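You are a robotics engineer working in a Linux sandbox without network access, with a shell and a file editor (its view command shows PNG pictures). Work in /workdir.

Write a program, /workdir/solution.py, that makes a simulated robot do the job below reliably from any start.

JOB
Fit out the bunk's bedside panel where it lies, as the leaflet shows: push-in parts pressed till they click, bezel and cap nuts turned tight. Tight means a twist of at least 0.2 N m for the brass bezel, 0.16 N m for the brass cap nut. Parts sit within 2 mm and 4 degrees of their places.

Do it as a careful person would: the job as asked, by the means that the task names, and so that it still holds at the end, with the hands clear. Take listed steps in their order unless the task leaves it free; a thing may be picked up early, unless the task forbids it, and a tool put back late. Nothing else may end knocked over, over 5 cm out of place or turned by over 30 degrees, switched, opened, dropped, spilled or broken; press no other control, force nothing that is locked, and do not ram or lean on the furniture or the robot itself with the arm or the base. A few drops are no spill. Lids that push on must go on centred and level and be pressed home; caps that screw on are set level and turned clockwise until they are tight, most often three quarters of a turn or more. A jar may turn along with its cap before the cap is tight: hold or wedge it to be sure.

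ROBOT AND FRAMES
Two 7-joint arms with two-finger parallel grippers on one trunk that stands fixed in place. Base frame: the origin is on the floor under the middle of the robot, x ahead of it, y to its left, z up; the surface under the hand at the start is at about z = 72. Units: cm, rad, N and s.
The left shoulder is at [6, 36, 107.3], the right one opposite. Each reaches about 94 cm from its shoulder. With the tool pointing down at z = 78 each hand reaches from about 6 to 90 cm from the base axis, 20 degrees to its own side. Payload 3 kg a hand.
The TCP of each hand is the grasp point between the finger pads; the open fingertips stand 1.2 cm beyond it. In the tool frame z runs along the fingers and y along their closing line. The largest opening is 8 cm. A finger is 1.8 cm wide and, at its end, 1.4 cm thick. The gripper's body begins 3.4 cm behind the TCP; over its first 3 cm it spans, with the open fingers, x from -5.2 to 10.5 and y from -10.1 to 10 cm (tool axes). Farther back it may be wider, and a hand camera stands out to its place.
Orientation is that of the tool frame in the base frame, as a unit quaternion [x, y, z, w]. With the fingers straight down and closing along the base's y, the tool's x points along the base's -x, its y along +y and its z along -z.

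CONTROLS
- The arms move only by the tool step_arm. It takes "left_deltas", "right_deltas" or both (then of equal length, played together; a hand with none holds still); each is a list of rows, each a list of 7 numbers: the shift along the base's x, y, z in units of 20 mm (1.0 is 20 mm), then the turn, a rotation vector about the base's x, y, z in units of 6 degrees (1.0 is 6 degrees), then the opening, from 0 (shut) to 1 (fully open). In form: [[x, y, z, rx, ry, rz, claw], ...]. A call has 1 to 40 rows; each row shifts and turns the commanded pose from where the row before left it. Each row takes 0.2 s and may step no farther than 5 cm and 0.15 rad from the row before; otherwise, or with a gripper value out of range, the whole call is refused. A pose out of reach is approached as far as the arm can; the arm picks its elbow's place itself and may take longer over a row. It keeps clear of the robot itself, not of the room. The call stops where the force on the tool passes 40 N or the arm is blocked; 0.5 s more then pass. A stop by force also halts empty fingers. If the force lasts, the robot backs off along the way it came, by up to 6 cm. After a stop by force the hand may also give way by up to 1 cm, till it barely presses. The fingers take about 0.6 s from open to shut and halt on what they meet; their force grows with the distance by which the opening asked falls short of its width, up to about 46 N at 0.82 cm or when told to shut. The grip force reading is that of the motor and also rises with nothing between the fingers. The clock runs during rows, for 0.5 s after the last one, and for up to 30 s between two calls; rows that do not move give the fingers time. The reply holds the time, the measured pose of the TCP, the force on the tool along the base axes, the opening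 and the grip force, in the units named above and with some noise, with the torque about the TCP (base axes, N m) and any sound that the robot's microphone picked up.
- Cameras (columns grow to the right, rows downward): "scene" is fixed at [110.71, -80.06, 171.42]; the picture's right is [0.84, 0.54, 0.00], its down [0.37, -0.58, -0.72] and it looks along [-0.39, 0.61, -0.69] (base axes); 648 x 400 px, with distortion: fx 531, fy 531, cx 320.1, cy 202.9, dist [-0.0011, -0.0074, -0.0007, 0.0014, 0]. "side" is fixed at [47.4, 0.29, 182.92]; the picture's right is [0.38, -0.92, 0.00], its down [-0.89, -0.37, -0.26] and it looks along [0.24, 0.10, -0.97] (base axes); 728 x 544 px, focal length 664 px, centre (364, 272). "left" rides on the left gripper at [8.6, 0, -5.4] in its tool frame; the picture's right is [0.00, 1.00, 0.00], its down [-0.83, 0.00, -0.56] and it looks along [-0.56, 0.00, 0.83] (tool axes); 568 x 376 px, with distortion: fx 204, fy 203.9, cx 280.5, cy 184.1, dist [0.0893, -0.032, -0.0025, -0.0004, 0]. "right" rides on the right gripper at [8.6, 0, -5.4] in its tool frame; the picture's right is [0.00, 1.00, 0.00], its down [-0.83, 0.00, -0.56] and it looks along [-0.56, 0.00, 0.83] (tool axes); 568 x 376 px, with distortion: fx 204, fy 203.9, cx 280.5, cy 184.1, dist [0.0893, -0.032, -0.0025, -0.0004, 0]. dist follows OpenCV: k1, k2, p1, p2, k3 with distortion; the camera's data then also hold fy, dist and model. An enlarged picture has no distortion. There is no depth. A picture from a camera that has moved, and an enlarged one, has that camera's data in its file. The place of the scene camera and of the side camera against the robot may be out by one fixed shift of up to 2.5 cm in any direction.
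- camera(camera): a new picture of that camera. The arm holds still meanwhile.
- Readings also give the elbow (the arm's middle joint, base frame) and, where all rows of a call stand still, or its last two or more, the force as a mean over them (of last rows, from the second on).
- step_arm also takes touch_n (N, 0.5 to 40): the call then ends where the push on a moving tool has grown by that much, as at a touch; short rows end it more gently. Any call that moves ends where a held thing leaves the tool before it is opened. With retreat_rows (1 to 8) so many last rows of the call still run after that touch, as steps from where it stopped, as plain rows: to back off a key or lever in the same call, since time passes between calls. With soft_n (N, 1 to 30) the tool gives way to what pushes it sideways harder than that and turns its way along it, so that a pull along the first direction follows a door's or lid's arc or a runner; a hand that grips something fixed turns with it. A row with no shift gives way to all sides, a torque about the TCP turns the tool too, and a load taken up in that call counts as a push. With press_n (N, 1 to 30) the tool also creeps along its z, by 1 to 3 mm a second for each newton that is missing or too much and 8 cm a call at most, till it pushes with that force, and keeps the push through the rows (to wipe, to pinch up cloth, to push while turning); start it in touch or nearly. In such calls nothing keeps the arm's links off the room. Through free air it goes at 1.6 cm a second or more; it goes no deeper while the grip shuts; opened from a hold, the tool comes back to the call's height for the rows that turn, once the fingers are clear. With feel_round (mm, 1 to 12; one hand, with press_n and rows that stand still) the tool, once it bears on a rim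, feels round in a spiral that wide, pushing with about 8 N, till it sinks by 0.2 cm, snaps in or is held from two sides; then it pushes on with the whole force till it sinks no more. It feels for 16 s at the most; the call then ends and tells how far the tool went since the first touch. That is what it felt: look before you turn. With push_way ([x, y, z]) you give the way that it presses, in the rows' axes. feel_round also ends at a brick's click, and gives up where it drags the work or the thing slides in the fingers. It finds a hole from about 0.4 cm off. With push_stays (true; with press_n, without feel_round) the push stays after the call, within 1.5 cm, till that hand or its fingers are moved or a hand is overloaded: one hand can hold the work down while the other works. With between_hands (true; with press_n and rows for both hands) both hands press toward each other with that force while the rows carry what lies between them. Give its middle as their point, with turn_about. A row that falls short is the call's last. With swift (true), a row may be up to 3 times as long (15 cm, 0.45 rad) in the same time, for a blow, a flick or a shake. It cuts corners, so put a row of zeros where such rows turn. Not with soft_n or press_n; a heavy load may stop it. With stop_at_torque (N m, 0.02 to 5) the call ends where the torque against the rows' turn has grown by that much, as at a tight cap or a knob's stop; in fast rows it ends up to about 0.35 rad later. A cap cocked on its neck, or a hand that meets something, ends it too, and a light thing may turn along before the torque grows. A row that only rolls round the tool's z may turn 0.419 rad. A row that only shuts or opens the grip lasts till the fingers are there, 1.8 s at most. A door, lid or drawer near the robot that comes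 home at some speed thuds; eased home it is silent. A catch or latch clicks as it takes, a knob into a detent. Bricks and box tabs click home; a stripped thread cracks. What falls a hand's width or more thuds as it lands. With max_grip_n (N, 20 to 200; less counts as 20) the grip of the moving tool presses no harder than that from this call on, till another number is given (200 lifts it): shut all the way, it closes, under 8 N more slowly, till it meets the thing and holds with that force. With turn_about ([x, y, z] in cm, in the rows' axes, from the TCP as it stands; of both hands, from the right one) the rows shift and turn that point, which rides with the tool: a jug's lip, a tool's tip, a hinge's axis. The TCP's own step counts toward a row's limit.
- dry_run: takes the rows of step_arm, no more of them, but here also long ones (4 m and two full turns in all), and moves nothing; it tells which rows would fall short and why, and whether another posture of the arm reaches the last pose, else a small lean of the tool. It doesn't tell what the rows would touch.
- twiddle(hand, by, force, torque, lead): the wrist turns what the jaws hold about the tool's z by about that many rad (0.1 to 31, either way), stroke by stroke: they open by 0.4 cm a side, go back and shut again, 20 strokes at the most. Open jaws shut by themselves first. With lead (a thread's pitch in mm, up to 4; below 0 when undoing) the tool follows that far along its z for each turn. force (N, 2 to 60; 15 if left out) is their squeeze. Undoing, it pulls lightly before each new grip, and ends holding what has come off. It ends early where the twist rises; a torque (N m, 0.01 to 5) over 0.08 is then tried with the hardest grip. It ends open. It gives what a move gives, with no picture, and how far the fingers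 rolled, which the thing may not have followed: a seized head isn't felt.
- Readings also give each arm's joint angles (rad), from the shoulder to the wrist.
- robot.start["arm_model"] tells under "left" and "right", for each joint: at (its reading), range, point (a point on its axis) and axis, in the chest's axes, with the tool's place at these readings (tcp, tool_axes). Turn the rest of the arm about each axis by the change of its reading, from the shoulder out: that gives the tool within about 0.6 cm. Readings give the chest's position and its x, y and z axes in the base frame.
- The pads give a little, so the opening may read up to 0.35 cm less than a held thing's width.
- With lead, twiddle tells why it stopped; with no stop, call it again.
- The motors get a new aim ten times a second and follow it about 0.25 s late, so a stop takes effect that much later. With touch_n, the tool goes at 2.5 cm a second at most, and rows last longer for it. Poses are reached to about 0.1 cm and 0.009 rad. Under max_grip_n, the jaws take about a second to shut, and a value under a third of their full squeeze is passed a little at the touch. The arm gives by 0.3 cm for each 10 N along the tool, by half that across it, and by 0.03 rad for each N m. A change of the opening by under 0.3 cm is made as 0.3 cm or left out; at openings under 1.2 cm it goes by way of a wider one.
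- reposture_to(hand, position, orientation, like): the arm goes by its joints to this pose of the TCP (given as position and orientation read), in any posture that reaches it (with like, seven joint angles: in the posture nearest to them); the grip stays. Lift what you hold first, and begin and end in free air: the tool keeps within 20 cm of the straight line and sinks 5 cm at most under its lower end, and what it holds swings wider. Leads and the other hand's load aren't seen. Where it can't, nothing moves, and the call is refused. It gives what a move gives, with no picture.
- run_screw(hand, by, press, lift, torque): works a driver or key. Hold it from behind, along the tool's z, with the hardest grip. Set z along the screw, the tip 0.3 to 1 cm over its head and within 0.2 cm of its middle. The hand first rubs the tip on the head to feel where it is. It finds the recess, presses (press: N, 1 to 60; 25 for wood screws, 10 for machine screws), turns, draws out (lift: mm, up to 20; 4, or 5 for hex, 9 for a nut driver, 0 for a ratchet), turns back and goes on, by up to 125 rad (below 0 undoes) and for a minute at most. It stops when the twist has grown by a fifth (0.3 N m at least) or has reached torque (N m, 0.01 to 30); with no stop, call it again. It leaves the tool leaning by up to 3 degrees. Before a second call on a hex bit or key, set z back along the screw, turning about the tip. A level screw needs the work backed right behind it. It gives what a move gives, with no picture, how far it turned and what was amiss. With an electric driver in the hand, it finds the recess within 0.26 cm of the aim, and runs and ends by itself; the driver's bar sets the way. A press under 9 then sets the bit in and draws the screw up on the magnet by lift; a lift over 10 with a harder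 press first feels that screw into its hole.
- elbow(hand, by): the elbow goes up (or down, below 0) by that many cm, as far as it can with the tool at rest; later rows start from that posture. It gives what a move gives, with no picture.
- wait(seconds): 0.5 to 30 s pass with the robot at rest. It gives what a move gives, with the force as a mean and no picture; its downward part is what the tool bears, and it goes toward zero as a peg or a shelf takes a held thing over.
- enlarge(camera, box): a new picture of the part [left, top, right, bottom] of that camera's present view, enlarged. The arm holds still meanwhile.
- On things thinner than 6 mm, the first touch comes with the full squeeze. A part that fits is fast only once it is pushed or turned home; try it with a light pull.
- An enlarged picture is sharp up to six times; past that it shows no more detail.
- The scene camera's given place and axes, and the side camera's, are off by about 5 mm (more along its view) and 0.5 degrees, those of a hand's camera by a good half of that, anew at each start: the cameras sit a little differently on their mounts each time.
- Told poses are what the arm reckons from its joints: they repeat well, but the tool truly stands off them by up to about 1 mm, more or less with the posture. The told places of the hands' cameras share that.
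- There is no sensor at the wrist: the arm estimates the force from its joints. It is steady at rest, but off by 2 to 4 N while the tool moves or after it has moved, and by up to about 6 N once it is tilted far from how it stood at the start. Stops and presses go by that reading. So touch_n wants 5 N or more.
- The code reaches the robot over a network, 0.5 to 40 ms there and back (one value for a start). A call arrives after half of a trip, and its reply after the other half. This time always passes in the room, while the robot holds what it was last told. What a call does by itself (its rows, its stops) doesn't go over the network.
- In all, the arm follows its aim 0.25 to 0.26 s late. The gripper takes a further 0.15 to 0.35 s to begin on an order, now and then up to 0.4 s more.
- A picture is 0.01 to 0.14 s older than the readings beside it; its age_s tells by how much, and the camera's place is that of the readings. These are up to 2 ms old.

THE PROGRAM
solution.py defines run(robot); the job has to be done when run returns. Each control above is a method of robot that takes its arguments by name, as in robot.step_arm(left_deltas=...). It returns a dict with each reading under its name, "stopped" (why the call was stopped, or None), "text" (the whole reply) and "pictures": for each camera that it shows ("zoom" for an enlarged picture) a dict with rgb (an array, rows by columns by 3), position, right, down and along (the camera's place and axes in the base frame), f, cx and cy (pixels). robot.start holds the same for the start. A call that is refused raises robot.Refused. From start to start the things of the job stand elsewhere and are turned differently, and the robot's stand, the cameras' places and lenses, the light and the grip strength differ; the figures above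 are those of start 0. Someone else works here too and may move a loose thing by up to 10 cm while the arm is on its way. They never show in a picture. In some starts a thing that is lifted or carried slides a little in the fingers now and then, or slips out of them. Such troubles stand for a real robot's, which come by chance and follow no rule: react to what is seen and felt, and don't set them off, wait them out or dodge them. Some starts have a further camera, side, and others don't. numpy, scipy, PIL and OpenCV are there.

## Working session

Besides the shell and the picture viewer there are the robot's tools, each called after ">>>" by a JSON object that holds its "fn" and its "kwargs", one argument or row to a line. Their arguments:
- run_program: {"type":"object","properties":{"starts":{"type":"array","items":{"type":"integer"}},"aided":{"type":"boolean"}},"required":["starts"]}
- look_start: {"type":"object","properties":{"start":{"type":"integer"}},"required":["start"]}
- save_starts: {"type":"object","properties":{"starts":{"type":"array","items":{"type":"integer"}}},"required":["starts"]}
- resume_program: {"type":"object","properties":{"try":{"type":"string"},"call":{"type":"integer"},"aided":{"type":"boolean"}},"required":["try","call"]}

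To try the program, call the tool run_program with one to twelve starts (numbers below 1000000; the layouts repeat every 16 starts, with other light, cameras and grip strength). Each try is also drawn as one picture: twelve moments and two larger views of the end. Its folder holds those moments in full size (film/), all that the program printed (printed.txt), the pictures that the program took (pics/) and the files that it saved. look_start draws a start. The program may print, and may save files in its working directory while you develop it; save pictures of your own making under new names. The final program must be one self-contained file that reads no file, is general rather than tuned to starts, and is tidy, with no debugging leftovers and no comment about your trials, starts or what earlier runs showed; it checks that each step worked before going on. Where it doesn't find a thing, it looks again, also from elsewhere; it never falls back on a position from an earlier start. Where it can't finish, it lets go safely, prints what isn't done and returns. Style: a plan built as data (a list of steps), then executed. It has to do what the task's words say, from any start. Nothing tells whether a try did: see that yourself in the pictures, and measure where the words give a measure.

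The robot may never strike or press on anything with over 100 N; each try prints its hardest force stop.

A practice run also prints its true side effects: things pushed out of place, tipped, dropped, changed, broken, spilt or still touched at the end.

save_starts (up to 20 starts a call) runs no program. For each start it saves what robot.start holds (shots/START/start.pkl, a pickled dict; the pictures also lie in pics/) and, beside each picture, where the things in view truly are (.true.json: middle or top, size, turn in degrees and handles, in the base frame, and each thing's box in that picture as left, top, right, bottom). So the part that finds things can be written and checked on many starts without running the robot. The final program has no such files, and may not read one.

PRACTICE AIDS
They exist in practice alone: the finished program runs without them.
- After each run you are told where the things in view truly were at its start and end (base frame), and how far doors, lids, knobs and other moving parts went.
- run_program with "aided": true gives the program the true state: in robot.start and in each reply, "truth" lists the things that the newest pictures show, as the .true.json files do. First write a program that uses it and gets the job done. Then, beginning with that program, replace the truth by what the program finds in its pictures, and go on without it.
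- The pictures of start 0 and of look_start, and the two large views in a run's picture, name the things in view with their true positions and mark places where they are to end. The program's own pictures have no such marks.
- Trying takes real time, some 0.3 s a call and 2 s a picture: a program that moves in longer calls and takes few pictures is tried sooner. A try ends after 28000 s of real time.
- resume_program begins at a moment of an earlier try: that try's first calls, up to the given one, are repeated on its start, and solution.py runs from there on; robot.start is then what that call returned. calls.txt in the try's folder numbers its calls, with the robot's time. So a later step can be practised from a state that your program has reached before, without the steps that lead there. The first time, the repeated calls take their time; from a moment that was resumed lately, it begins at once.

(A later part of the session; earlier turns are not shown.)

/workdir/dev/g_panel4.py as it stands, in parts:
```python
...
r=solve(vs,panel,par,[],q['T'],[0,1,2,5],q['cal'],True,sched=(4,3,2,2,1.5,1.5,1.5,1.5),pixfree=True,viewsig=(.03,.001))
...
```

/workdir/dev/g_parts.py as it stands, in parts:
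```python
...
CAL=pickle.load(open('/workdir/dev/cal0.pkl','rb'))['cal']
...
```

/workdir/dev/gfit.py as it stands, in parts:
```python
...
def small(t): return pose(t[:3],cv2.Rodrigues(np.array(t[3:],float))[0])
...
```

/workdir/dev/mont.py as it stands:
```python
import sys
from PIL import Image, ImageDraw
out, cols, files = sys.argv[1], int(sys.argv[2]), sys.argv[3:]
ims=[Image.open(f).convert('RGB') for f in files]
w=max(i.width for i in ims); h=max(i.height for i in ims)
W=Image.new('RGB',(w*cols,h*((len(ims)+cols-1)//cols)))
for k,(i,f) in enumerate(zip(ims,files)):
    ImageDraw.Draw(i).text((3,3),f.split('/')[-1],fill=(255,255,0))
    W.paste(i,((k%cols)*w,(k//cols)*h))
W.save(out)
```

```bash
cd /workdir; cat dev/xlib.py; cat dev/kin.py; cat dev/gfit.py
```

```text
import pickle, time, numpy as np, cv2
from PIL import Image
from scipy.spatial.transform import Rotation as Rot
R0 = np.diag([-1., 1., -1.])
def Rz(a): return Rot.from_euler('z', a, degrees=True).as_matrix()
def Ry(a): return Rot.from_euler('y', a, degrees=True).as_matrix()
def Rx(a): return Rot.from_euler('x', a, degrees=True).as_matrix()
def down(yaw=0, tilt=0): return Rz(yaw) @ Ry(-tilt) @ R0   # tilt>0: camera side low
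CAMP = np.array([8.6, 0, -5.4])
class X:
    def __init__(s, robot):
        s.r = robot; s.last = robot.start; s.open = {h: s.last[h+'_gripper_width']/8 for h in ('left','right')}; s.shots = {}; s.n=0
    def pose(s, h):
        return np.array(s.last[h+'_position'], float), Rot.from_quat(s.last[h+'_orientation']).as_matrix()
    def call(s, name, **k):
        r = getattr(s.r, name)(**k); s.n+=1
        if 'left_position' in r or 'right_position' in r: s.last = {**s.last, **r}
        return r
    def rows(s, h, p, R, op, step, turn=0.14):
        p0, R0_ = s.pose(h)
        d = np.zeros(3) if p is None else np.array(p, float) - p0
        w = np.zeros(3) if R is None else Rot.from_matrix(R @ R0_.T).as_rotvec()
        n = int(max(1, np.ceil(np.linalg.norm(d)/step), np.ceil(np.linalg.norm(w)/turn)))
        return [[*(d/n/2), *(np.degrees(w)/n/6), op]]*n
    def move(s, h, p=None, R=None, op=None, step=3.0, hold=0, verbose=False, **k):
        if op is not None: s.open[h] = op/8
        rows = s.rows(h, p, R, s.open[h], step) + [[0]*6+[s.open[h]]]*hold
        rows = [[float(v) for v in r] for r in rows]
        for i in range(0, len(rows), 40):
            r = s.call('step_arm', **{h+'_deltas': rows[i:i+40]}, **k)
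            if r['stopped']: print('STOP', r['stopped']); break
        if verbose: print(r['text'])
        q, Q = s.pose(h)
        if p is not None and (verbose or np.linalg.norm(q-p) > 0.3): print('  pos err', h, np.round(q-p, 2))
        return r
    def grip(s, h, op, hold=3, **k):
        return s.move(h, op=op, hold=hold, **k)
    def proj(s, c, P):
        d = np.array(P, float) - c['position']
        x, y, z = d @ c['right'], d @ c['down'], d @ c['along']
        x, y = x/z, y/z
        if 'dist' in c:
            k1,k2,p1,p2,k3 = c['dist']; r2 = x*x+y*y; g = 1+k1*r2+k2*r2*r2
            x, y = x*g+2*p1*x*y+p2*(r2+2*x*x), y*g+p1*(r2+2*y*y)+2*p2*x*y
        return np.array([c['f']*x+c['cx'], c.get('fy', c['f'])*y+c['cy']]), z
    def cam(s, name):
        c = dict(s.r.start['pictures'][name])
        if name in ('left','right'):
            p, R = s.pose(name)
            c.update(position=p+R@CAMP, right=R@[0,1,0], down=R@np.array([-.8276,0,-.5614]), along=R@np.array([-.5614,0,.8276]))
        return c
    def keep(s, name, pic, cam):
        d = dict(pic); d['cam']=cam
        for h in ('left','right'):
            d[h+'_pose'] = s.pose(h); d[h+'_w'] = s.last[h+'_gripper_width']; d[h+'_q']=s.last[h+'_joint angles']
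        Image.fromarray(pic['rgb']).save(name+'.png')
        d.pop('rgb')
        pickle.dump(d, open(name+'.pkl','wb'))
    def photo(s, cam, name):
        r = s.call('camera', camera=cam); s.keep(name, r['pictures'][cam], cam); return r
    def zoom(s, cam, P, rad, name):
        c = s.cam(cam); (u, v), z = s.proj(c, P)
        H, W = c['rgb'].shape[:2]
        hh = max(H/12, c['f']*rad/z); hw = hh*W/H
        hh=min(hh,H/2); hw=min(hw,W/2)
        u=np.clip(u,hw,W-hw); v=np.clip(v,hh,H-hh)
        box = [int(round(t)) for t in (u-hw, v-hh, u+hw, v+hh)]
        r = s.call('enlarge', camera=cam, box=box); s.keep(name, r['pictures']['zoom'], cam); return r
    def look(s, h, P, yaw=0, back=6, up=9, tilt=0):
        R = down(yaw, tilt)
        camp = np.array(P, float) + Rz(yaw) @ [-back, 0, 0] + [0, 0, up+5.4]
        return s.move(h, camp - R @ CAMP, R)
import pickle, numpy as np
from scipy.spatial.transform import Rotation as Rot
class Arm:
    def __init__(s, m, chest=(0,0,107.3)):
        s.at=np.array(m['at']); s.lo,s.hi=np.array(m['range']).T
        s.pt=np.array(m['point'])+chest; s.ax=np.array(m['axis']); s.ax/=np.linalg.norm(s.ax,axis=1)[:,None]
        s.tcp=np.array(m['tcp'])+chest; s.R=np.array(m['tool_axes']).T
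    def fk(s,q):
        R=np.eye(3); t=np.zeros(3); A=[];P=[]
        Rs=Rot.from_rotvec(s.ax*(q-s.at)[:,None]).as_matrix()
        for i in range(7):
            A.append(R@s.ax[i]); P.append(R@s.pt[i]+t)
            t=t+R@(s.pt[i]-Rs[i]@s.pt[i]); R=R@Rs[i]
        p=R@s.tcp+t; A=np.array(A);P=np.array(P)
        return p,R@s.R,np.vstack([np.cross(A,p-P).T,A.T*20]),P
    def ik(s,p,R,q,it=100):
        q=np.array(q,float)
        for _ in range(it):
            c,C,J,_P=s.fk(q)
            e=np.r_[p-c,20*Rot.from_matrix(R@C.T).as_rotvec()]
            n=np.linalg.norm(e)
            if n<0.01: break
            if n>6: e*=6/n
            q=np.clip(q+J.T@np.linalg.solve(J@J.T+1.0*np.eye(6),e),s.lo,s.hi)
        return q,n
if __name__=='__main__':
    import sys; sys.path.insert(0,'dev')
    from xlib import *
    d=pickle.load(open('shots/0/start.pkl','rb'))
    A=Arm(d['arm_model']['right'])
    for z in (73,78,82,88,95,102):
        out=[]
        for tilt in (0,5,10,15,20,30,45):
            q=A.at.copy()
            for x in np.arange(70,105,0.25):
                q,n=A.ik(np.array([x,-36,z]),down(0,tilt),q)
                if n>0.05: break
            out.append(x-6.25)
        print(z,out)
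    # panel features from the enlarged side picture
    c=dict(position=np.array([47.4,0.29,182.92]),right=np.array([0.3823,-0.924,0]),down=np.array([-0.8934,-0.3696,-0.2553]),along=np.array([0.2359,0.0976,-0.9669]),f=1571.8,cx=326.2,cy=241.3)
    for n,(u,v) in dict(c1=(205,45),c2=(675,228),c3=(78,322),hole=(267,156),s1=(473,205),s2=(598,254),s3=(581,297),s4=(456,249),bl=(142,282),br=(409,390),p1=(480,411),p2=(549,439)).items():
        r=c['along']+c['right']*(u-c['cx'])/c['f']+c['down']*(v-c['cy'])/c['f']
        print(n,np.round(c['position']+r*(75.5-c['position'][2])/r[2],2))
"""development tool: fit shape dimensions, poses and camera mounts to saved pictures"""
import sys, pickle, glob
sys.path.insert(0,'/workdir/src'); sys.path.insert(0,'/workdir/dev')
from a_geom import *
from PIL import Image
from scipy.ndimage import map_coordinates
np.set_printoptions(precision=3, suppress=True, linewidth=170)
M0=pose([8.6,0,-5.4],np.array([[0,1,0],[-.8276,0,-.5614],[-.5614,0,.8276]]).T)
def orth(R):
    u,_,v=np.linalg.svd(R); return u@v
def fingers(w):
    ps=[]
    for s in (1,-1):
        ps+= [box(2.0,1.6,-1.0,1.3,at=(0,s*(w/2+.7))), box(2.3,2.8,-3.6,-0.9,at=(0,s*(w/2+1.3)))]
    return Shape(*ps, box(5,20,-10,-3.3), spacing=5)
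def d0(start,h):
    D=pickle.load(open(f'/workdir/shots/{start}/start.pkl','rb')); c=D['pictures'][h]
    T=pose(c['position'],orth(np.array([c['right'],c['down'],c['along']]).T))@inv(M0)
    return T[:3,3]-D[h+'_position']
class V:
    def __init__(s,f,src='off',start=0):
        d=pickle.load(open(f+'.pkl','rb')); s.d=d; s.name=f.split('/')[-1]; s.hand=d['cam']
        s.rgb=np.array(Image.open(f+'.png').convert('RGB')); s.img=cv2.GaussianBlur(s.rgb.astype(np.float32),(0,0),1.0)
        s.T=pose(d['position'],orth(np.array([d['right'],d['down'],d['along']]).T))
        if src=='off': s.T=shifted(s.T,-d0(start,s.hand))
        if src=='tcp': s.T=pose(*d[s.hand+'_pose'])@M0
        if src=='mix': s.T=pose((pose(*d[s.hand+'_pose'])@M0)[:3,3],s.T[:3,:3])
        s.f,s.c=d['f'],np.array([d['cx'],d['cy']]); s.fing=fingers(d.get(s.hand+'_w',8))
    def proj(s,T,P):
        q=apply(inv(T),P); return q[:,:2]/q[:,2:]*s.f+s.c
def small(t): return pose(t[:3],cv2.Rodrigues(np.array(t[3:],float))[0])
def match(v,T,shape,To,R,sig,occl=()):
    eye=apply(inv(To),T[:3,3]); P,D=shape.outline(eye); vis=~shape.hides(P,eye)
    W=apply(To,P); tool=T@inv(M0)
    vis&=~v.fing.hides(apply(inv(tool),W),M0[:3,3],0.15)
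    for sh,Tt in occl: vis&=~sh.hides(apply(inv(Tt),W),apply(inv(Tt),T[:3,3]),-0.02)
    uv=v.proj(T,W); t=unit(v.proj(T,W+0.01*D@To[:3,:3].T)-uv); n=np.c_[-t[:,1],t[:,0]]
    H,Wd=v.rgb.shape[:2]; vis&=(uv[:,0]>4)&(uv[:,0]<Wd-5)&(uv[:,1]>4)&(uv[:,1]<H-5)&(apply(inv(T),W)[:,2]>1)
    s=np.arange(-R-1,R+1.01,0.5); g=0
    for k in (-2,-1,0,1,2):
        xy=(uv+k*t)[:,None]+s[None,:,None]*n[:,None]
        g=g+cv2.remap(v.img,xy[...,0].astype(np.float32),xy[...,1].astype(np.float32),cv2.INTER_LINEAR,borderMode=cv2.BORDER_REPLICATE)/5
    g=np.linalg.norm(g[:,2:]-g[:,:-2],axis=2); s=s[1:-1]
    pk=np.zeros_like(g); pk[:,1:-1]=g[:,1:-1]*((g[:,1:-1]>=g[:,2:])&(g[:,1:-1]>g[:,:-2]))
    k=np.clip(np.argmax(pk*np.exp(-0.5*(s/sig)**2),1),1,len(s)-2); i=np.arange(len(k))
    a,b,c=g[i,k-1],g[i,k],g[i,k+1]; off=s[k]+0.5*np.clip(0.5*(a-c)/np.minimum(a-2*b+c,-1e-6),-1,1)
    w=np.clip((pk[i,k]-1.5)/6,0,1)*vis
    return dict(uv=uv,n=n,off=off,w=w,vis=vis,pt=uv+off[:,None]*n,P=P)
def solve(views,build,par,free,T0,odof,cal,calfree=False,viewsig=(0.02,0.0007),sched=(12,8,5,3,2,1.5,1.5),occl=(),quiet=False,pixfree=False):
    """par: dict of dims; odof: indices of the object twist that are free"""
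    par=dict(par); cal={k:np.array(c,float) for k,c in cal.items()}; To=T0.copy()
    keys=[(v.hand,tuple(v.d[v.hand+'_q'])) for v in views]; uk=list(dict.fromkeys(keys)); gi=[uk.index(k) for k in keys]; vd=np.zeros((len(uk),6)); pix=np.zeros(2)
    hands=sorted({v.hand for v in views}) if calfree else []
    def cam(i,dc=0,dv=0): return views[i].T@small(cal[views[i].hand]+dc)@small(vd[gi[i]]+dv)
    for sig in sched:
        shape=build(**par); sh2={k:build(**{**par,k:par[k]+1e-4}) for k in free}
        nf,no=len(free),len(odof); n=nf+no+6*len(hands)+6*len(uk)+2; Hs=np.zeros((n,n)); b=np.zeros(n); ms=[]
        for i,v in enumerate(views):
            v.c=np.array([v.d['cx'],v.d['cy']])+PIX+pix
            T=cam(i); m=match(v,T,shape,To,int(sig*2.5+1),sig,occl); ms.append(m); P=m['P']; J=np.zeros((len(P),n)); eye=apply(inv(To),T[:3,3])
            def dd(T_,W): return ((v.proj(T_,W)-m['uv'])*m['n']).sum(1)/1e-4
            for j,k in enumerate(free):
                P2=sh2[k].outline(eye)[0]
                if len(P2)==len(P) and np.abs(P2-P).max()<0.01: J[:,j]=dd(T,apply(To,P2))
            for j,k in enumerate(odof): J[:,nf+j]=dd(T,apply(nudged(To,np.eye(6)[k]*1e-4),P))
            W=apply(To,P); o=nf+no+6*len(hands)+6*gi[i]
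            for k in range(6):
                J[:,o+k]=dd(cam(i,0,np.eye(6)[k]*1e-4),W)
                if hands: J[:,nf+no+6*hands.index(v.hand)+k]=J[:,o+k]
            J[:,-2:]=m['n']
            w=m['w']/(1+(m['off']/(sig/2))**2)**2/(sig/1.5)**2/1.0
            Hs+=J.T@(J*w[:,None]); b+=J.T@(w*m['off'])
        pr=np.r_[np.full(nf,1/0.3**2),np.full(no,1e-2),np.tile(np.repeat([1/0.3**2,1/0.005**2],3),len(hands)),np.tile(np.repeat(1/np.array(viewsig)**2,3),len(uk)),[1 if pixfree else 1e10]*2]
        cur=np.r_[np.zeros(nf+no),*[cal[h] for h in hands],vd.ravel(),pix]
        C=np.linalg.inv(Hs+np.diag(pr)); d=C@(b-pr*cur)
        for j,k in enumerate(free): par[k]+=d[j]
        tw=np.zeros(6); tw[list(odof)]=d[nf:nf+no]; To=nudged(To,tw)
        for j,h in enumerate(hands): cal[h]+=d[nf+no+6*j:][:6]
        vd+=d[nf+no+6*len(hands):-2].reshape(-1,6); pix+=d[-2:]
    if not quiet:
        print(' '.join(f'{k}={par[k]:.3f}'+(f'({np.sqrt(C[j,j]):.2f})' if C[j,j]>1e-4 else '') for j,k in enumerate(free)))
        print('pose',To[:3,3],np.degrees(rotvec(To[:3,:3])), 'rms', np.sqrt(np.mean(np.concatenate([m['off'][(m['w']>.5)&(abs(m['off'])<2)] for m in ms])**2)).round(3), 'pix',pix)
        for h in hands: print(h,cal[h][:3],np.degrees(cal[h][3:]))
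    return dict(par=par,T=To,cal=cal,vd=vd[gi],ms=ms,views=views)
PIX=np.array([-.5,0])
def draw(res,out,cols=3,sel=None,scale=1):
    ims=[]
    for v,m in zip(res['views'],res['ms']):
        if sel and not any(s in v.name for s in sel): continue
        im=cv2.resize((255*(v.rgb/255.)**0.7).astype(np.uint8),None,fx=scale,fy=scale)
        for uv,w,off,vis in zip(m['uv'],m['w'],m['off'],m['vis']):
            if vis: cv2.circle(im,tuple(np.round((uv+.5)*scale-.5).astype(int)),1,(0,255,0) if w>.2 and abs(off)<1.2 else (255,0,0),-1)
        cv2.putText(im,v.name,(3,12),0,0.4,(255,255,0)); ims.append(cv2.resize(im,(568*scale,377*scale)))
    while len(ims)%cols: ims.append(ims[0]*0)
    Image.fromarray(np.vstack([np.hstack(ims[i:i+cols]) for i in range(0,len(ims),cols)])).save(out)
```

```bash
cd /workdir; cat dev/g_parts.py; cat dev/g_parts2.py; cat dev/e3.py
```

```text
from gfit import *
CAL=pickle.load(open('/workdir/dev/cal0.pkl','rb'))['cal']
def can(rb,zf,rf,tf,rn,h,ri,zb): return Shape(disc(rb,0,zf),disc(rf,zf,zf+tf),disc(rn,zf+tf,h),disc(ri,zb,h,cut=True))
def bezel(r,h,ri,rt,zc): return Shape(disc(r,0,zc),disc(r,zc,h,top=rt),disc(2.4,0,h-.3,cut=True,creases=False),disc(ri,h-.3,h,cut=True))
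def lens(r,h): return Shape(disc(r,0,h))
def lamp(r,h,rt,zc,rw,ry): return Shape(disc(r,0,zc),disc(r,zc,h,top=rt),disc(rw,h-.03,h,cut=True),disc(ry,h-.06,h-.03,cut=True))
def knob(r,h,rt,zc): return Shape(disc(r,0,zc),disc(r,zc,h,top=rt),spacing=.1)
def nut(r,zc,h,r1,z1): return Shape(disc(r,0,zc),*lathe([(zc,r),(z1,r1),(h,0.2)],creases=False),spacing=.1)
def cover(sx,sy,h,t,x1,x2,x3,a1,a2,a3,b1,b2,b3): return Shape(box(sx,sy,0,h),box(10.6,4.4,0,h-t,cut=True,creases=False),*[box(a,b,h-t,h,at=(x,0),cut=True) for x,a,b in((x1,a1,b1),(x2,a2,b2),(x3,a3,b3))])
def frame(sx,sy,h,t,bx,by,zb,x1,x2,x3,a1,a2,a3,b1,b2,b3): return Shape(box(bx,by,0,h-t),box(sx,sy,h-t,h),*[box(a,b,zb,h,at=(x,0),cut=True) for x,a,b in((x1,a1,b1),(x2,a2,b2),(x3,a3,b3))])
def ins(a,b,h,c): return Shape(box(a,b,0,c,foot=c),box(a,b,c,h),spacing=.1)
def dimmer(a,b,h,c,r,H): return Shape(box(a,b,0,c,foot=c),box(a,b,c,h),disc(r,h,H),spacing=.1)
def rocker(a,b,h,c,pa,pb,H): return Shape(box(a,b,0,c,foot=c),box(a,b,c,h),box(pa,pb,h,H),spacing=.1)
def bracket(t,w,h,gy,gw,gd,sy,sr,sh,sg): return Shape(box(t,w,0,h),box(gd,gw,0,h,at=(sg*(t/2-gd/2),gy),cut=True),disc(sr,h,h+sh,at=(0,sy)))
def up(x,y,yaw,z=72): return pose([x,y,z],turn(Z,yaw))
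def lying(x,y,yaw,half,mid):
    R=turn(Z,yaw)@turn(Y,-90); return pose(np.array([x,y,72+half])-R@[0,0,mid],R)
R3='/workdir/runs/003_start0/'; R4='/workdir/runs/004_start0/'
def go(name,files,build,par,T,dof,free=None,sched=(8,6,4,3,2,2,1.5,1.5),pre=(14,10,8,6),**k):
    print('==',name); vs=[V(f) for f in files]
    r=solve(vs,build,par,[],T,dof,CAL,sched=pre,quiet=True,**k)
    r=solve(vs,build,par,list(par) if free is None else free,r['T'],dof,CAL,sched=sched,**k); RES.append(r); return r
RES=[]
def both(n): return [R3+n+'_top',R3+n+'_side']
def show(out,cols=3): draw(dict(views=sum((r['views'] for r in RES),[]),ms=sum((r['ms'] for r in RES),[])),out,cols); RES.clear()
if __name__=='__main__':
    go('can',both('light_can'),can,dict(rb=2.3,zf=2.3,rf=2.85,tf=.3,rn=2.3,h=3.8,ri=2.03,zb=1.8),up(67.7,53.1,0),[0,1])
    go('bezel',both('brass_bezel'),bezel,dict(r=2.9,h=2.95,ri=1.9,rt=2.75,zc=2.7),up(58.5,33.9,0),[0,1])
    go('lens',both('opal_lens'),lens,dict(r=2.3,h=1.3),up(58.6,42.6,0),[0,1])
    go('lamp',both('lamp_module'),lamp,dict(r=2,h=2.8,rt=1.9,zc=2.7,rw=1.6,ry=.7),up(90.2,36.6,0),[0,1])
    go('knob',both('dimmer_knob'),knob,dict(r=1.1,h=1.55,rt=1.0,zc=1.4),up(56.8,-36.3,0),[0,1])
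    go('nut',both('brass_cap_nut'),nut,dict(r=1.25,zc=1.2,h=1.8,r1=.85,z1=1.6),up(85.6,-29.9,0),[0,1])
    show('/tmp/a.png')
    w=dict(x1=-2.9,x2=-.2,x3=2.8,a1=1.65,a2=2.05,a3=2.45,b1=2.45,b2=2.05,b3=2.45)
    go('cover',both('switch_cover'),cover,dict(sx=11.6,sy=5.2,h=1.2,t=.3,**w),up(65.4,-34.6,-88),[0,1,5])
    go('frame',both('mounting_frame'),frame,dict(sx=10.6,sy=4.4,h=3.4,t=.6,bx=9.3,by=3.5,zb=1.4,**w),up(55.8,-20.3,92),[0,1,5])
    go('charging',both('charging_insert')+[R4+'charge_0',R4+'charge_60',R4+'charge_-60'],ins,dict(a=2,b=2,h=2.9,c=.15),lying(56.7,-28.8,135,1,1.45),[0,1,5])
    go('dimmer',both('dimmer_insert'),dimmer,dict(a=2.4,b=2.4,h=2.7,c=.15,r=.3,H=3.9),lying(87.4,-22.7,33,1.2,1.95),[0,1,5])
    go('rocker',both('rocker_insert'),rocker,dict(a=1.6,b=2.4,h=2.6,c=.15,pa=1.1,pb=1.8,H=2.9),lying(88.7,-9.1,8,.8,1.45),[0,1,5])
    show('/tmp/b.png')
from g_parts import *
R5='/workdir/runs/005_start0/'
def held(name,nm,h,build,par,Tobj,P,yaw,free=None,names=('own','u0','u1')):
    from xlib import down
    print('==',name); G=inv(pose(P,down(yaw)))@Tobj; vs=[V(R5+nm+'_'+k) for k in names]
    for v in vs: v.T=inv(pose(*v.d[h+'_pose']))@v.T
    occl=[(fingers(vs[0].d[h+'_w']+.05),np.eye(4))]
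    r=solve(vs,build,par,[],G,range(6) if yaw is not None and 'round' not in name else range(5),CAL,sched=(14,10,8,6,4),quiet=True,occl=occl,viewsig=(.06,.002))
    r=solve(vs,build,r['par'],list(par) if free is None else free,r['T'],range(6) if 'round' not in name else range(5),CAL,sched=(6,5,4,3,2,2,1.5,1.5),occl=occl,viewsig=(.06,.002)); RES.append(r); print('nominal',G[:3,3])
def lens(r,h,ri,zi): return Shape(disc(r,0,h),disc(ri,0,zi,cut=True))
def bezel(r,h,ri,rt,zc,rb,zb): return Shape(disc(r,0,zc),disc(r,zc,h,top=rt),disc(rb,0,zb,cut=True),disc(ri,zb,h,cut=True))
def nut(r,zc,h,r1,z1,rc,z0,rb): return Shape(disc(rc,0,z0),disc(r,z0,zc),*lathe([(zc,r),(z1,r1),(h,0.3)],creases=False),disc(rb,0,1,cut=True),spacing=.1)
def knob(r,h,rt,zc,rb): return Shape(disc(r,0,zc),disc(r,zc,h,top=rt),disc(rb,0,1,cut=True),spacing=.1)
def cover(sx,sy,h,t,ix,iy,x1,x2,x3,a1,a2,a3,b1,b2,b3): return Shape(box(sx,sy,0,h),box(ix,iy,0,h-t,cut=True),*[box(a,b,h-t,h,at=(x,0),cut=True) for x,a,b in((x1,a1,b1),(x2,a2,b2),(x3,a3,b3))])
def frame(sx,sy,h,t,bx,by,c,zb,x1,x2,x3,a1,a2,a3,b1,b2,b3): return Shape(box(bx,by,0,c,foot=c),box(bx,by,c,h-t),box(sx,sy,h-t,h),*[box(a,b,zb,h,at=(x,0),cut=True) for x,a,b in((x1,a1,b1),(x2,a2,b2),(x3,a3,b3))])
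def bracket(t,w,h,gy,gw,gd,sy,sr,sh,ty,tw,tt,tl,sg=1): return Shape(box(tt,tw,-tl,0,at=(0,ty)),box(t,w,0,h),box(gd,gw,0,h,at=(sg*(t/2-gd/2),gy),cut=True),disc(sr,h,h+sh,at=(0,sy)))
if __name__=='__main__':
  held('lens round','opal_lens','left',lens,dict(r=2.29,h=1.25,ri=2.05,zi=.9),up(58.65,42.6,0),[58.6,42.61,73.45],-70)
  held('bezel round','brass_bezel','left',bezel,dict(r=2.9,h=2.95,ri=1.9,rt=2.71,zc=2.65,rb=2.45,zb=2.65),up(58.55,33.87,0),[58.4,33.85,74.22],-70)
  held('nut round','brass_cap_nut','right',nut,dict(r=1.25,zc=1.4,h=1.8,r1=.8,z1=1.7,rc=.8,z0=.3,rb=.32),up(55.33,-9.96,0),[55.33,-9.96,73.5],90)
  held('knob round','dimmer_knob','right',knob,dict(r=1.11,h=1.55,rt=.99,zc=1.4,rb=.32),up(56.8,-36.33,0),[56.72,-36.34,73.44],90)
  show('/tmp/a.png')
  held('cover','switch_cover','right',cover,dict(sx=11.6,sy=5.2,h=1.15,t=.35,ix=10.7,iy=4.5,x1=-3,x2=-.2,x3=2.9,a1=1.8,a2=2.2,a3=2.6,b1=2.6,b2=2.2,b3=2.6),up(65.42,-34.64,-88),[65.4,-34.64,73.42],92)
  held('frame','mounting_frame','right',frame,dict(sx=10.6,sy=4.4,h=3.4,t=.6,bx=9.3,by=3.5,c=.15,zb=1.4,x1=-3,x2=-.2,x3=2.9,a1=1.65,a2=2.05,a3=2.45,b1=2.45,b2=2.05,b3=2.45),up(63.4,-19.8,95),[63.35,-19.87,75.37],95)
  bp=dict(t=1.8,w=6.5,h=5,gy=-1.9,gw=1.05,gd=.6,sy=2.45,sr=.3,sh=2.2,ty=-.6,tw=3.6,tt=1.0,tl=1.2)
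  held('bracket','left_ledge_bracket','left',bracket,bp,up(75.9,43.5,-90,73.7),[75.96,43.52,77.57],0)
  go('lb',both('left_ledge_bracket'),bracket,bp,up(75.9,43.5,-90,73.7),[0,1,2,5])
  show('/tmp/b.png')
def run(robot):
    x = X(robot)
    def truth(n, near=None):
        r=robot.camera(camera='side'); l=[t for t in r['truth'] if t['name']==n]
        if not l: l=[t for t in robot.camera(camera='scene')['truth'] if t['name']==n]
        if not l: l=[t for t in robot.start['truth'] if t['name']==n]
        if near is not None: l.sort(key=lambda t:np.linalg.norm(np.array(t['centre'][:2])-near))
        return l[0]
    def show(h,n,P,yaw,w,tilt=0,rad=4,off=1.0):
        o='right' if h=='left' else 'left'; sg=1 if h=='left' else -1; nm=n.replace(' ','_')
        R=down(yaw,tilt); P=np.array(P,float)
        x.move(h,[P[0]-(4 if tilt else 0),P[1],88],R,op=min(8,w+1.6))
        x.move(h,P+[0,0,3],R); x.zoom(h,P,rad,nm+'_pre')
        x.move(h,P,R,hold=2,touch_n=12); r=x.grip(h,0,6); print(n,'width',r[h+'_gripper_width'],r[h+'_grasp_force'],r[h+'_position'],r[h+'_contact_force'])
        x.move(h,P+[0,0,4],R,step=1); r=x.move(h,[P[0]-(4 if tilt else 0),P[1],92],R,hold=2); print('   ',r[h+'_gripper_width'],r[h+'_contact_force'])
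        p,R_=x.pose(h); x.zoom(h,p+R_[:,2]*off,rad,nm+'_own')
        x.move(h,[60,sg*14,100],down(-sg*45,0))
        for k,(yw,tl) in enumerate(((90,75),(50,50))):
            x.move(h,[60,sg*6,98],down(-sg*yw,tl),hold=2); p,R_=x.pose(h); x.zoom(o,p+R_[:,2]*off,rad,f'{nm}_u{k}')
        x.move(h,[60,sg*14,100],down(-sg*45,0))
        x.move(h,[P[0]-(4 if tilt else 0),P[1],92],R); x.move(h,P+[0,0,2],R,hold=2); x.move(h,P+[0,0,.03],R,touch_n=15); x.grip(h,min(8,w+1.6),4); x.move(h,P+[-2 if tilt else 0,0,12],R)
    x.move('right',[60,-6,102],down(90,40),op=8)
    for n,z,w,yaw,tilt,rad in (('light can',75.3,4.7,0,0,4),('opal lens',73.4,4.6,-70,0,3.5),('brass bezel',74.2,5.8,-70,0,4),('left ledge bracket',77.6,1.8,0,0,6),('ledge board',77.2,1,-90,0,8)):
        t=truth(n); show('left',n,[*t['centre'][:2],z],yaw,w,tilt,rad,2 if 'ledge' in n else 1)
    x.move('right',[60,-30,102],down(0,0)); x.move('left',[60,6,102],down(-90,40),op=8)
    x.move('right',[62,-20,84],down(0,0)); x.call('wait',seconds=1); print(truth('mounting frame'))
    x.move('right',[60,-20,88],down(0,0)); x.call('wait',seconds=3); print(truth('mounting frame'))
    for n,z,w,rad in (('dimmer knob',73.5,2.2,2),('brass cap nut',73.5,2.5,2),('switch cover',73.4,5.2,5),('mounting frame',75.4,4.4,5),('book bar',73.4,1.8,8)):
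        t=truth(n,[55,-10]); yaw=t['yaw']%180 if w>4 or n=='book bar' else 90
        show('right',n,[*t['centre'][:2],z],yaw,w,0,rad)
```

View /workdir/start0/pics/000_side.png

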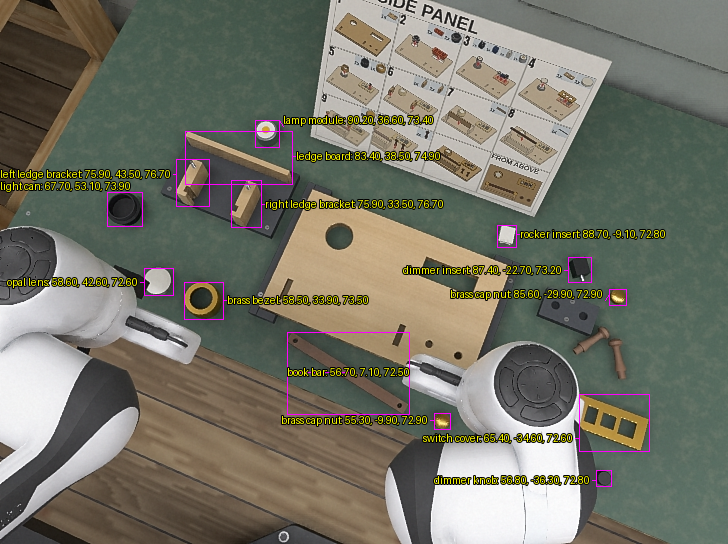

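View /workdir/start0/pics/000_scene.png

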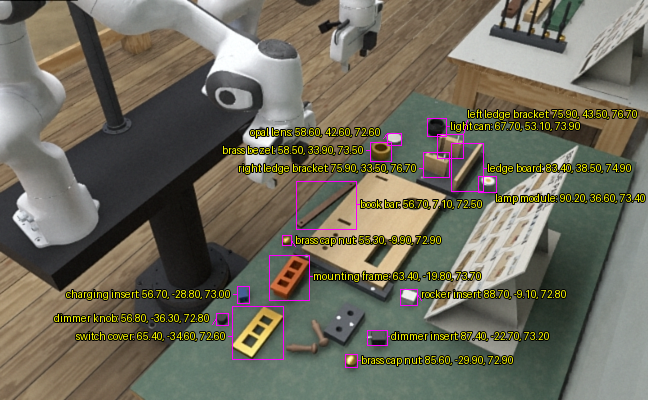

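```bash
cd /workdir; ls runs/004_start0/*.png runs/005_start0/*.png | xargs -n1 basename | tr '\n' ' '; cat shots/0/pics/*side*.true.json 2>/dev/null | head -60; ls shots/0 shots/0/pics
```

```text
bar_side.png bar_top.png barend_side.png barend_top.png block_side.png block_top.png charge_-60.png charge_0.png charge_60.png film.png fing0.png fing1.5.png fing4.png fing8.png finger_front.png finger_side.png hand-90.png hand0.png hand45.png hand90.png leaflet0.png leaflet1.png leaflet2.png leaflet3.png leaflet_all.png panel_left_0.png panel_left_0_bl.png panel_left_0_br.png panel_left_0_hole.png panel_left_0_slot.png panel_left_1.png panel_left_1_bl.png panel_left_1_br.png panel_left_1_hole.png panel_left_1_slot.png panel_left_2.png panel_left_2_bl.png panel_left_2_br.png panel_left_2_hole.png panel_left_2_slot.png panel_left_3.png panel_left_3_bl.png panel_left_3_br.png panel_left_3_hole.png panel_left_3_slot.png panel_right_0.png panel_right_0_bl.png panel_right_0_br.png panel_right_0_hole.png panel_right_0_slot.png panel_right_1.png panel_right_1_bl.png panel_right_1_br.png panel_right_1_hole.png panel_right_1_slot.png panel_right_2.png panel_right_2_bl.png panel_right_2_br.png panel_right_2_hole.png panel_right_2_slot.png panel_right_3.png panel_right_3_bl.png panel_right_3_br.png panel_right_3_hole.png panel_right_3_slot.png pegs_side.png pegs_top.png book_bar_own.png book_bar_pre.png book_bar_u0.png book_bar_u1.png brass_bezel_own.png brass_bezel_pre.png brass_bezel_u0.png brass_bezel_u1.png brass_cap_nut_own.png brass_cap_nut_pre.png brass_cap_nut_u0.png brass_cap_nut_u1.png dimmer_knob_own.png dimmer_knob_pre.png dimmer_knob_u0.png dimmer_knob_u1.png film.png ledge_board_own.png ledge_board_pre.png ledge_board_u0.png ledge_board_u1.png left_ledge_bracket_own.png left_ledge_bracket_pre.png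 left_ledge_bracket_u0.png left_ledge_bracket_u1.png light_can_own.png light_can_pre.png light_can_u0.png light_can_u1.png mounting_frame_own.png mounting_frame_pre.png mounting_frame_u0.png mounting_frame_u1.png opal_lens_own.png opal_lens_pre.png opal_lens_u0.png opal_lens_u1.png switch_cover_own.png switch_cover_pre.png switch_cover_u0.png switch_cover_u1.png {"time_s": 0.0, "things": [{"name": "opal lens", "centre": [58.6, 42.6, 72.6], "size": [4.6, 4.6, 1.3], "yaw": -104.0, "tilt": 0, "foot_top_z": [72.0, 73.3], "box": [144, 268, 173, 295]}, {"name": "ledge board", "centre": [83.4, 38.5, 74.9], "size": [19.3, 1.0, 5.0], "yaw": -90.0, "tilt": 0, "foot_top_z": [72.4, 77.4], "box": [185, 131, 292, 184]}, {"name": "book bar", "centre": [56.7, 7.1, 72.5], "size": [22.4, 1.8, 1.0], "yaw": 81.0, "tilt": 0, "foot_top_z": [72.0, 73.0], "box": [287, 332, 409, 414]}, {"name": "light can", "centre": [67.7, 53.1, 73.9], "size": [5.7, 5.7, 3.8], "yaw": -85.0, "tilt": 0, "foot_top_z": [72.0, 75.8], "box": [107, 192, 142, 226]}, {"name": "lamp module", "centre": [90.2, 36.6, 73.4], "size": [4.0, 4.0, 2.8], "yaw": 118.0, "tilt": 0, "foot_top_z": [72.0, 74.8], "box": [255, 120, 279, 147]}, {"name": "brass bezel", "centre": [58.5, 33.9, 73.5], "size": [5.8, 5.8, 3.0], "yaw": -46.0, "tilt": 0, "foot_top_z": [72.0, 74.9], "box": [184, 282, 223, 319]}, {"name": "mounting frame", "centre": [63.4, -19.8, 73.7], "size": [10.6, 4.4, 3.4], "yaw": 95.0, "tilt": 0, "foot_top_z": [72.0, 75.4]}, {"name": "rocker insert", "centre": [88.7, -9.1, 72.8], "size": [1.6, 2.4, 2.9], "yaw": 8.0, "tilt": 90, "foot_top_z": [72.0, 73.6], "box": [497, 225, 516, 247]}, {"name": "charging insert", "centre": [56.7, -28.8, 73.0], "size": [2.0, 2.0, 2.9], "yaw": 135.0, "tilt": 90, "foot_top_z": [72.0, 74.0]}, {"name":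 "dimmer insert", "centre": [87.4, -22.7, 73.2], "size": [2.4, 2.4, 3.9], "yaw": 33.0, "tilt": 90, "foot_top_z": [72.0, 74.4], "box": [568, 257, 591, 282]}, {"name": "switch cover", "centre": [65.4, -34.6, 72.6], "size": [11.6, 5.2, 1.2], "yaw": -88.0, "tilt": 0, "foot_top_z": [72.0, 73.2], "box": [579, 394, 649, 451]}, {"name": "dimmer knob", "centre": [56.8, -36.3, 72.8], "size": [2.2, 2.2, 1.6], "yaw": 116.0, "tilt": 0, "foot_top_z": [72.0, 73.5], "box": [596, 470, 611, 486]}, {"name": "left ledge bracket", "centre": [75.9, 43.5, 76.7], "size": [1.8, 6.5, 8.4], "yaw": -90.0, "tilt": 0, "foot_top_z": [72.5, 80.9], "box": [176, 159, 209, 206]}, {"name": "brass cap nut", "centre": [85.6, -29.9, 72.9], "size": [2.5, 2.5, 1.8], "yaw": 103.0, "tilt": 0, "foot_top_z": [72.0, 73.8], "box": [609, 289, 626, 305]}, {"name": "right ledge bracket", "centre": [75.9, 33.5, 76.7], "size": [1.8, 6.5, 8.4], "yaw": -90.0, "tilt": 0, "foot_top_z": [72.5, 80.9], "box": [231, 180, 261, 227]}, {"name": "brass cap nut", "centre": [55.3, -9.9, 72.9], "size": [2.5, 2.5, 1.8], "yaw": 173.0, "tilt": 0, "foot_top_z": [72.0, 73.8], "box": [434, 413, 450, 429]}]}shots/0:
pics
start.pkl

shots/0/pics:
000_left.json
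000_left.png
000_left.true.json
000_right.json
000_right.png
000_right.true.json
000_scene.json
000_scene.png
000_scene.true.json
000_side.json
000_side.png
000_side.true.json
```

View /workdir/runs/004_start0/leaflet_all.png

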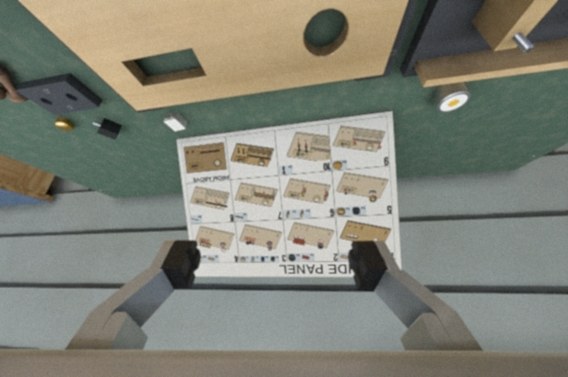

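```bash
cd /workdir; R=runs/004_start0; R5=runs/005_start0; python dev/mont.py /tmp/m1.png 3 $R/pegs_top.png $R/pegs_side.png $R/block_top.png $R/block_side.png $R/barend_top.png $R/barend_side.png $R5/left_ledge_bracket_own.png $R5/left_ledge_bracket_u0.png $R5/left_ledge_bracket_u1.png; python dev/mont.py /tmp/m2.png 3 $R/hand-90.png $R/hand0.png $R/hand45.png $R/hand90.png $R/finger_front.png $R/finger_side.png $R/fing0.png $R/fing1.5.png $R/fing4.png
```

```text
(no output)
```

View /tmp/m1.png

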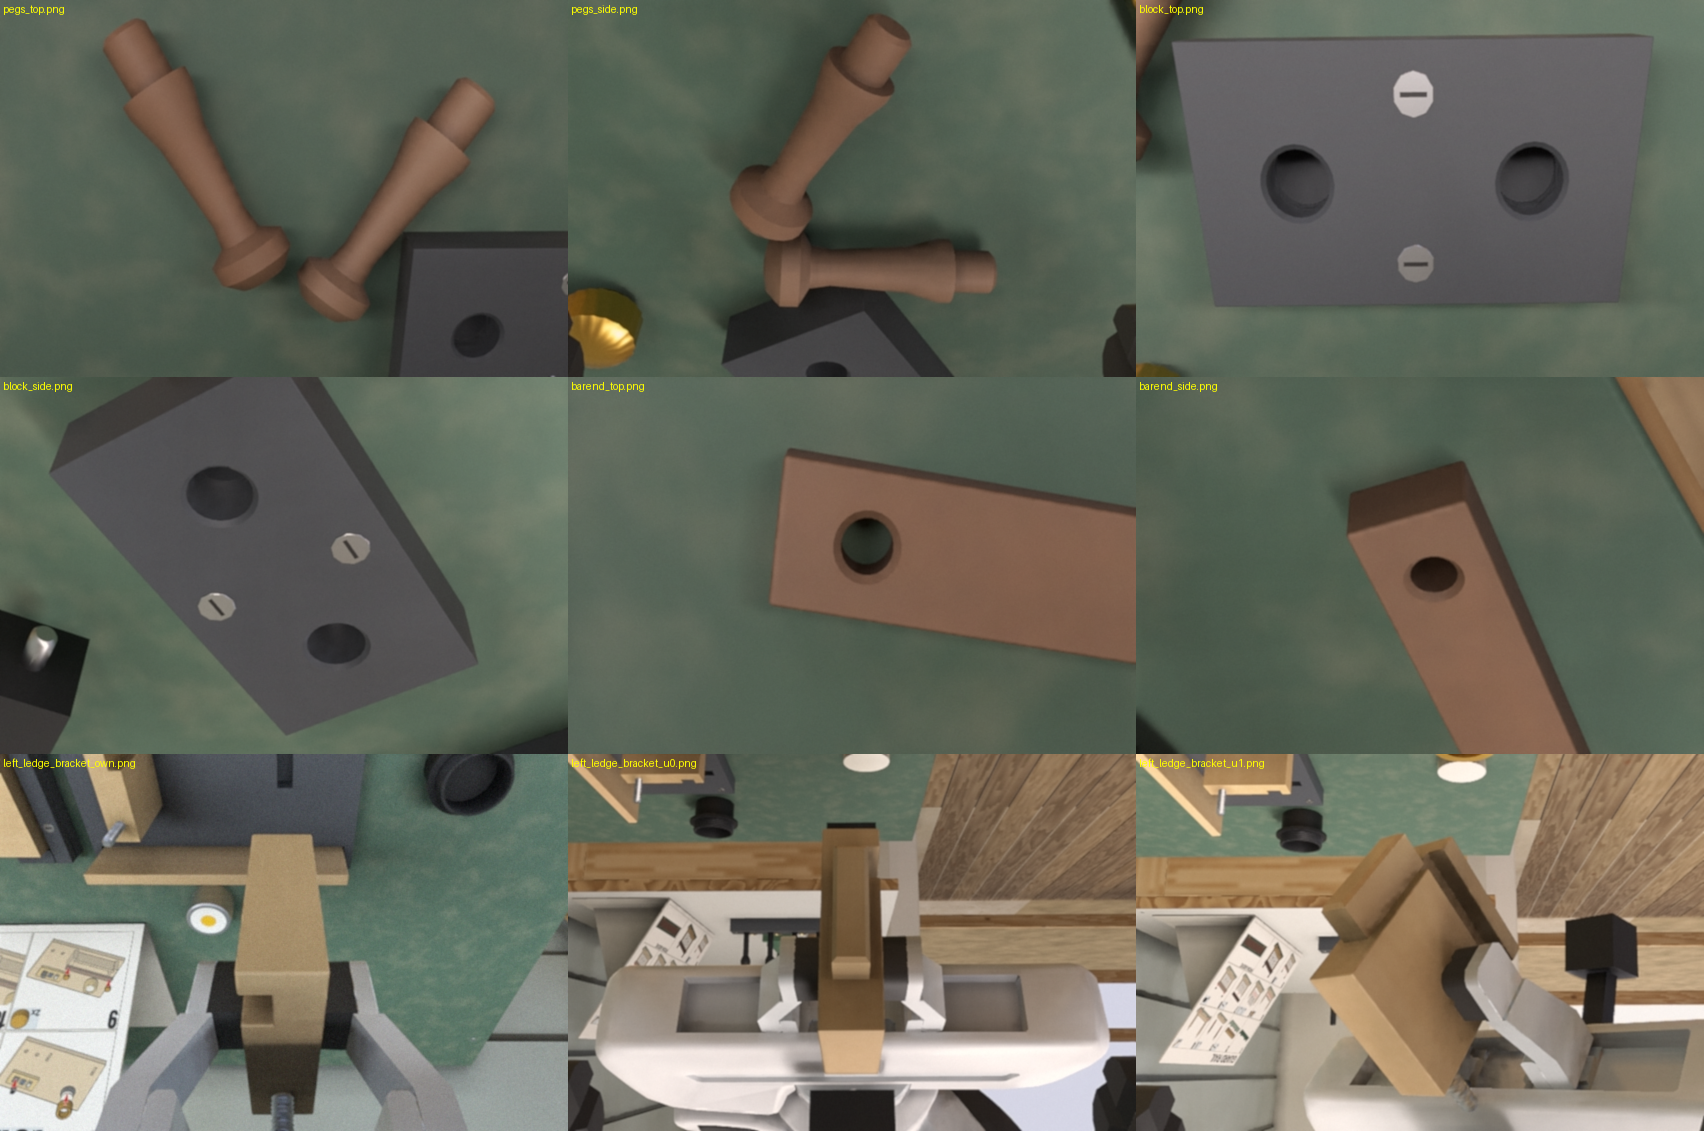

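View /tmp/m2.png

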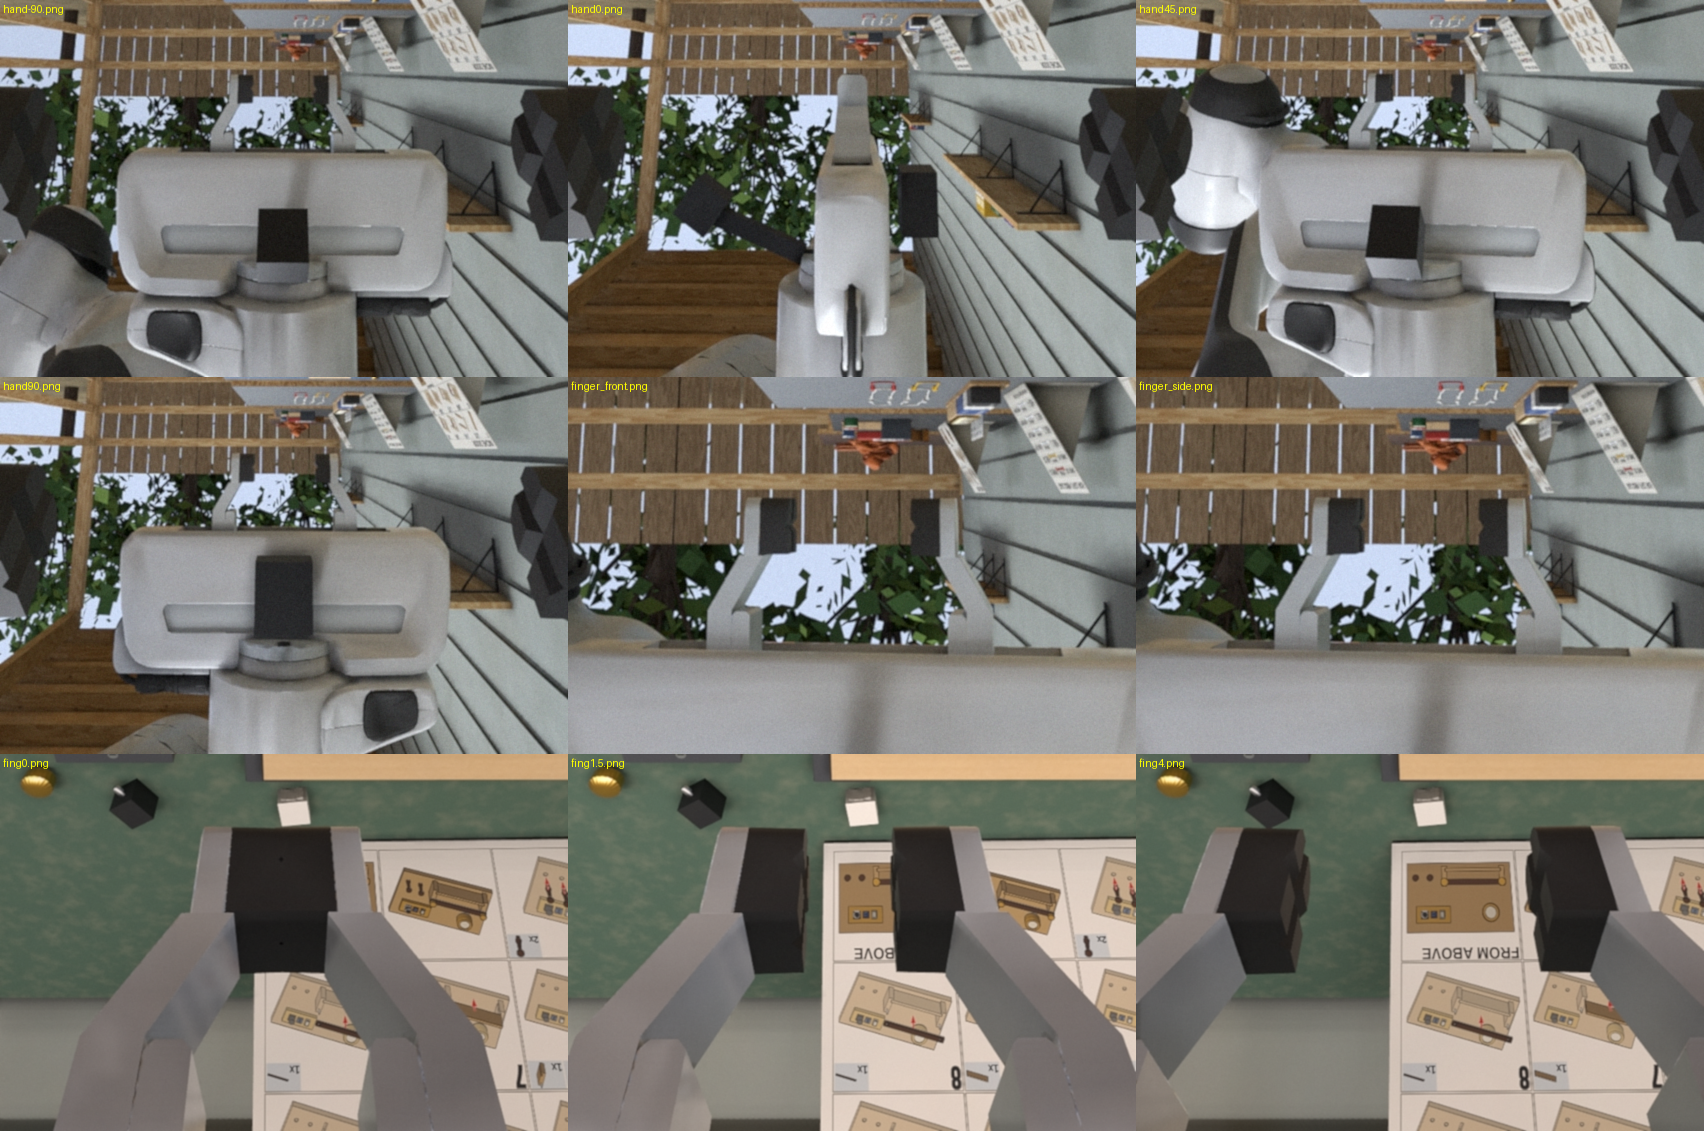

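```bash
cd /workdir/dev; cat g_panel4.py; cat > g_parts3.py <<'EOF'
from g_parts2 import *
def tri(f,uv,z):
    v=V(f); T=v.T@small(CAL[v.hand]); r=T[:3,:3]@np.r_[(np.array(uv)-v.c)/v.f,1]; return T[:3,3]+r*(z-T[2,3])/r[2]
if __name__=='__main__':
    for uv in ((125,30),(265,275),(478,88),(325,305)): print(tri(R4+'pegs_top',uv,72.9))
    for uv in ((37,43),(517,38),(80,305),(483,302),(161,184),(396,180)): print(tri(R4+'block_top',uv,73.5))
    for uv in ((220,80),(203,227),(299,170)): print(tri(R4+'barend_top',uv,73.0))
EOF
python g_parts3.py
```

```text
from g_panel import *
par=dict(sx=22,sy=36,th=1.9,hx=5,hy=10.5,hr=2.33,ox=5.5,oy=-9,osx=3.54,osy=9.34,mx=-6.75,ml=15,mr=-5,msx=3.65,msy=1.045,md=1.4,px=-6.2,p1=-10,p2=-15,pr=.605,ch=.1)
fs=[f[:-4] for f in sorted(glob.glob('/workdir/runs/004_start0/panel_*.pkl'))]
q=pickle.load(open('/tmp/p.pkl','rb'))
vs=[V(f) for f in fs]
r=solve(vs,panel,par,[],q['T'],[0,1,2,5],q['cal'],True,sched=(4,3,2,2,1.5,1.5,1.5,1.5),pixfree=True,viewsig=(.03,.001))
print(np.c_[[v.T[:3,:3]@d[:3] for v,d in zip(vs,r['vd'])],np.degrees([v.T[:3,:3]@d[3:] for v,d in zip(vs,r['vd'])])][::5])
pickle.dump({k:r[k] for k in('par','T','cal')},open('cal0.pkl','wb'))
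[ 72.71  -34.533  72.9  ]
[ 78.435 -31.415  72.9  ]
[ 73.9   -26.139  72.9  ]
[ 79.326 -29.684  72.9  ]
[ 77.533 -27.587  73.5  ]
[ 77.521 -18.434  73.5  ]
[ 82.58  -27.565  73.5  ]
[ 82.596 -18.4    73.5  ]
[ 80.045 -25.472  73.5  ]
[ 80.009 -20.564  73.5  ]
[53.985 -3.692 73.   ]
[55.727 -3.991 73.   ]
[55.037 -2.701 73.   ]
```

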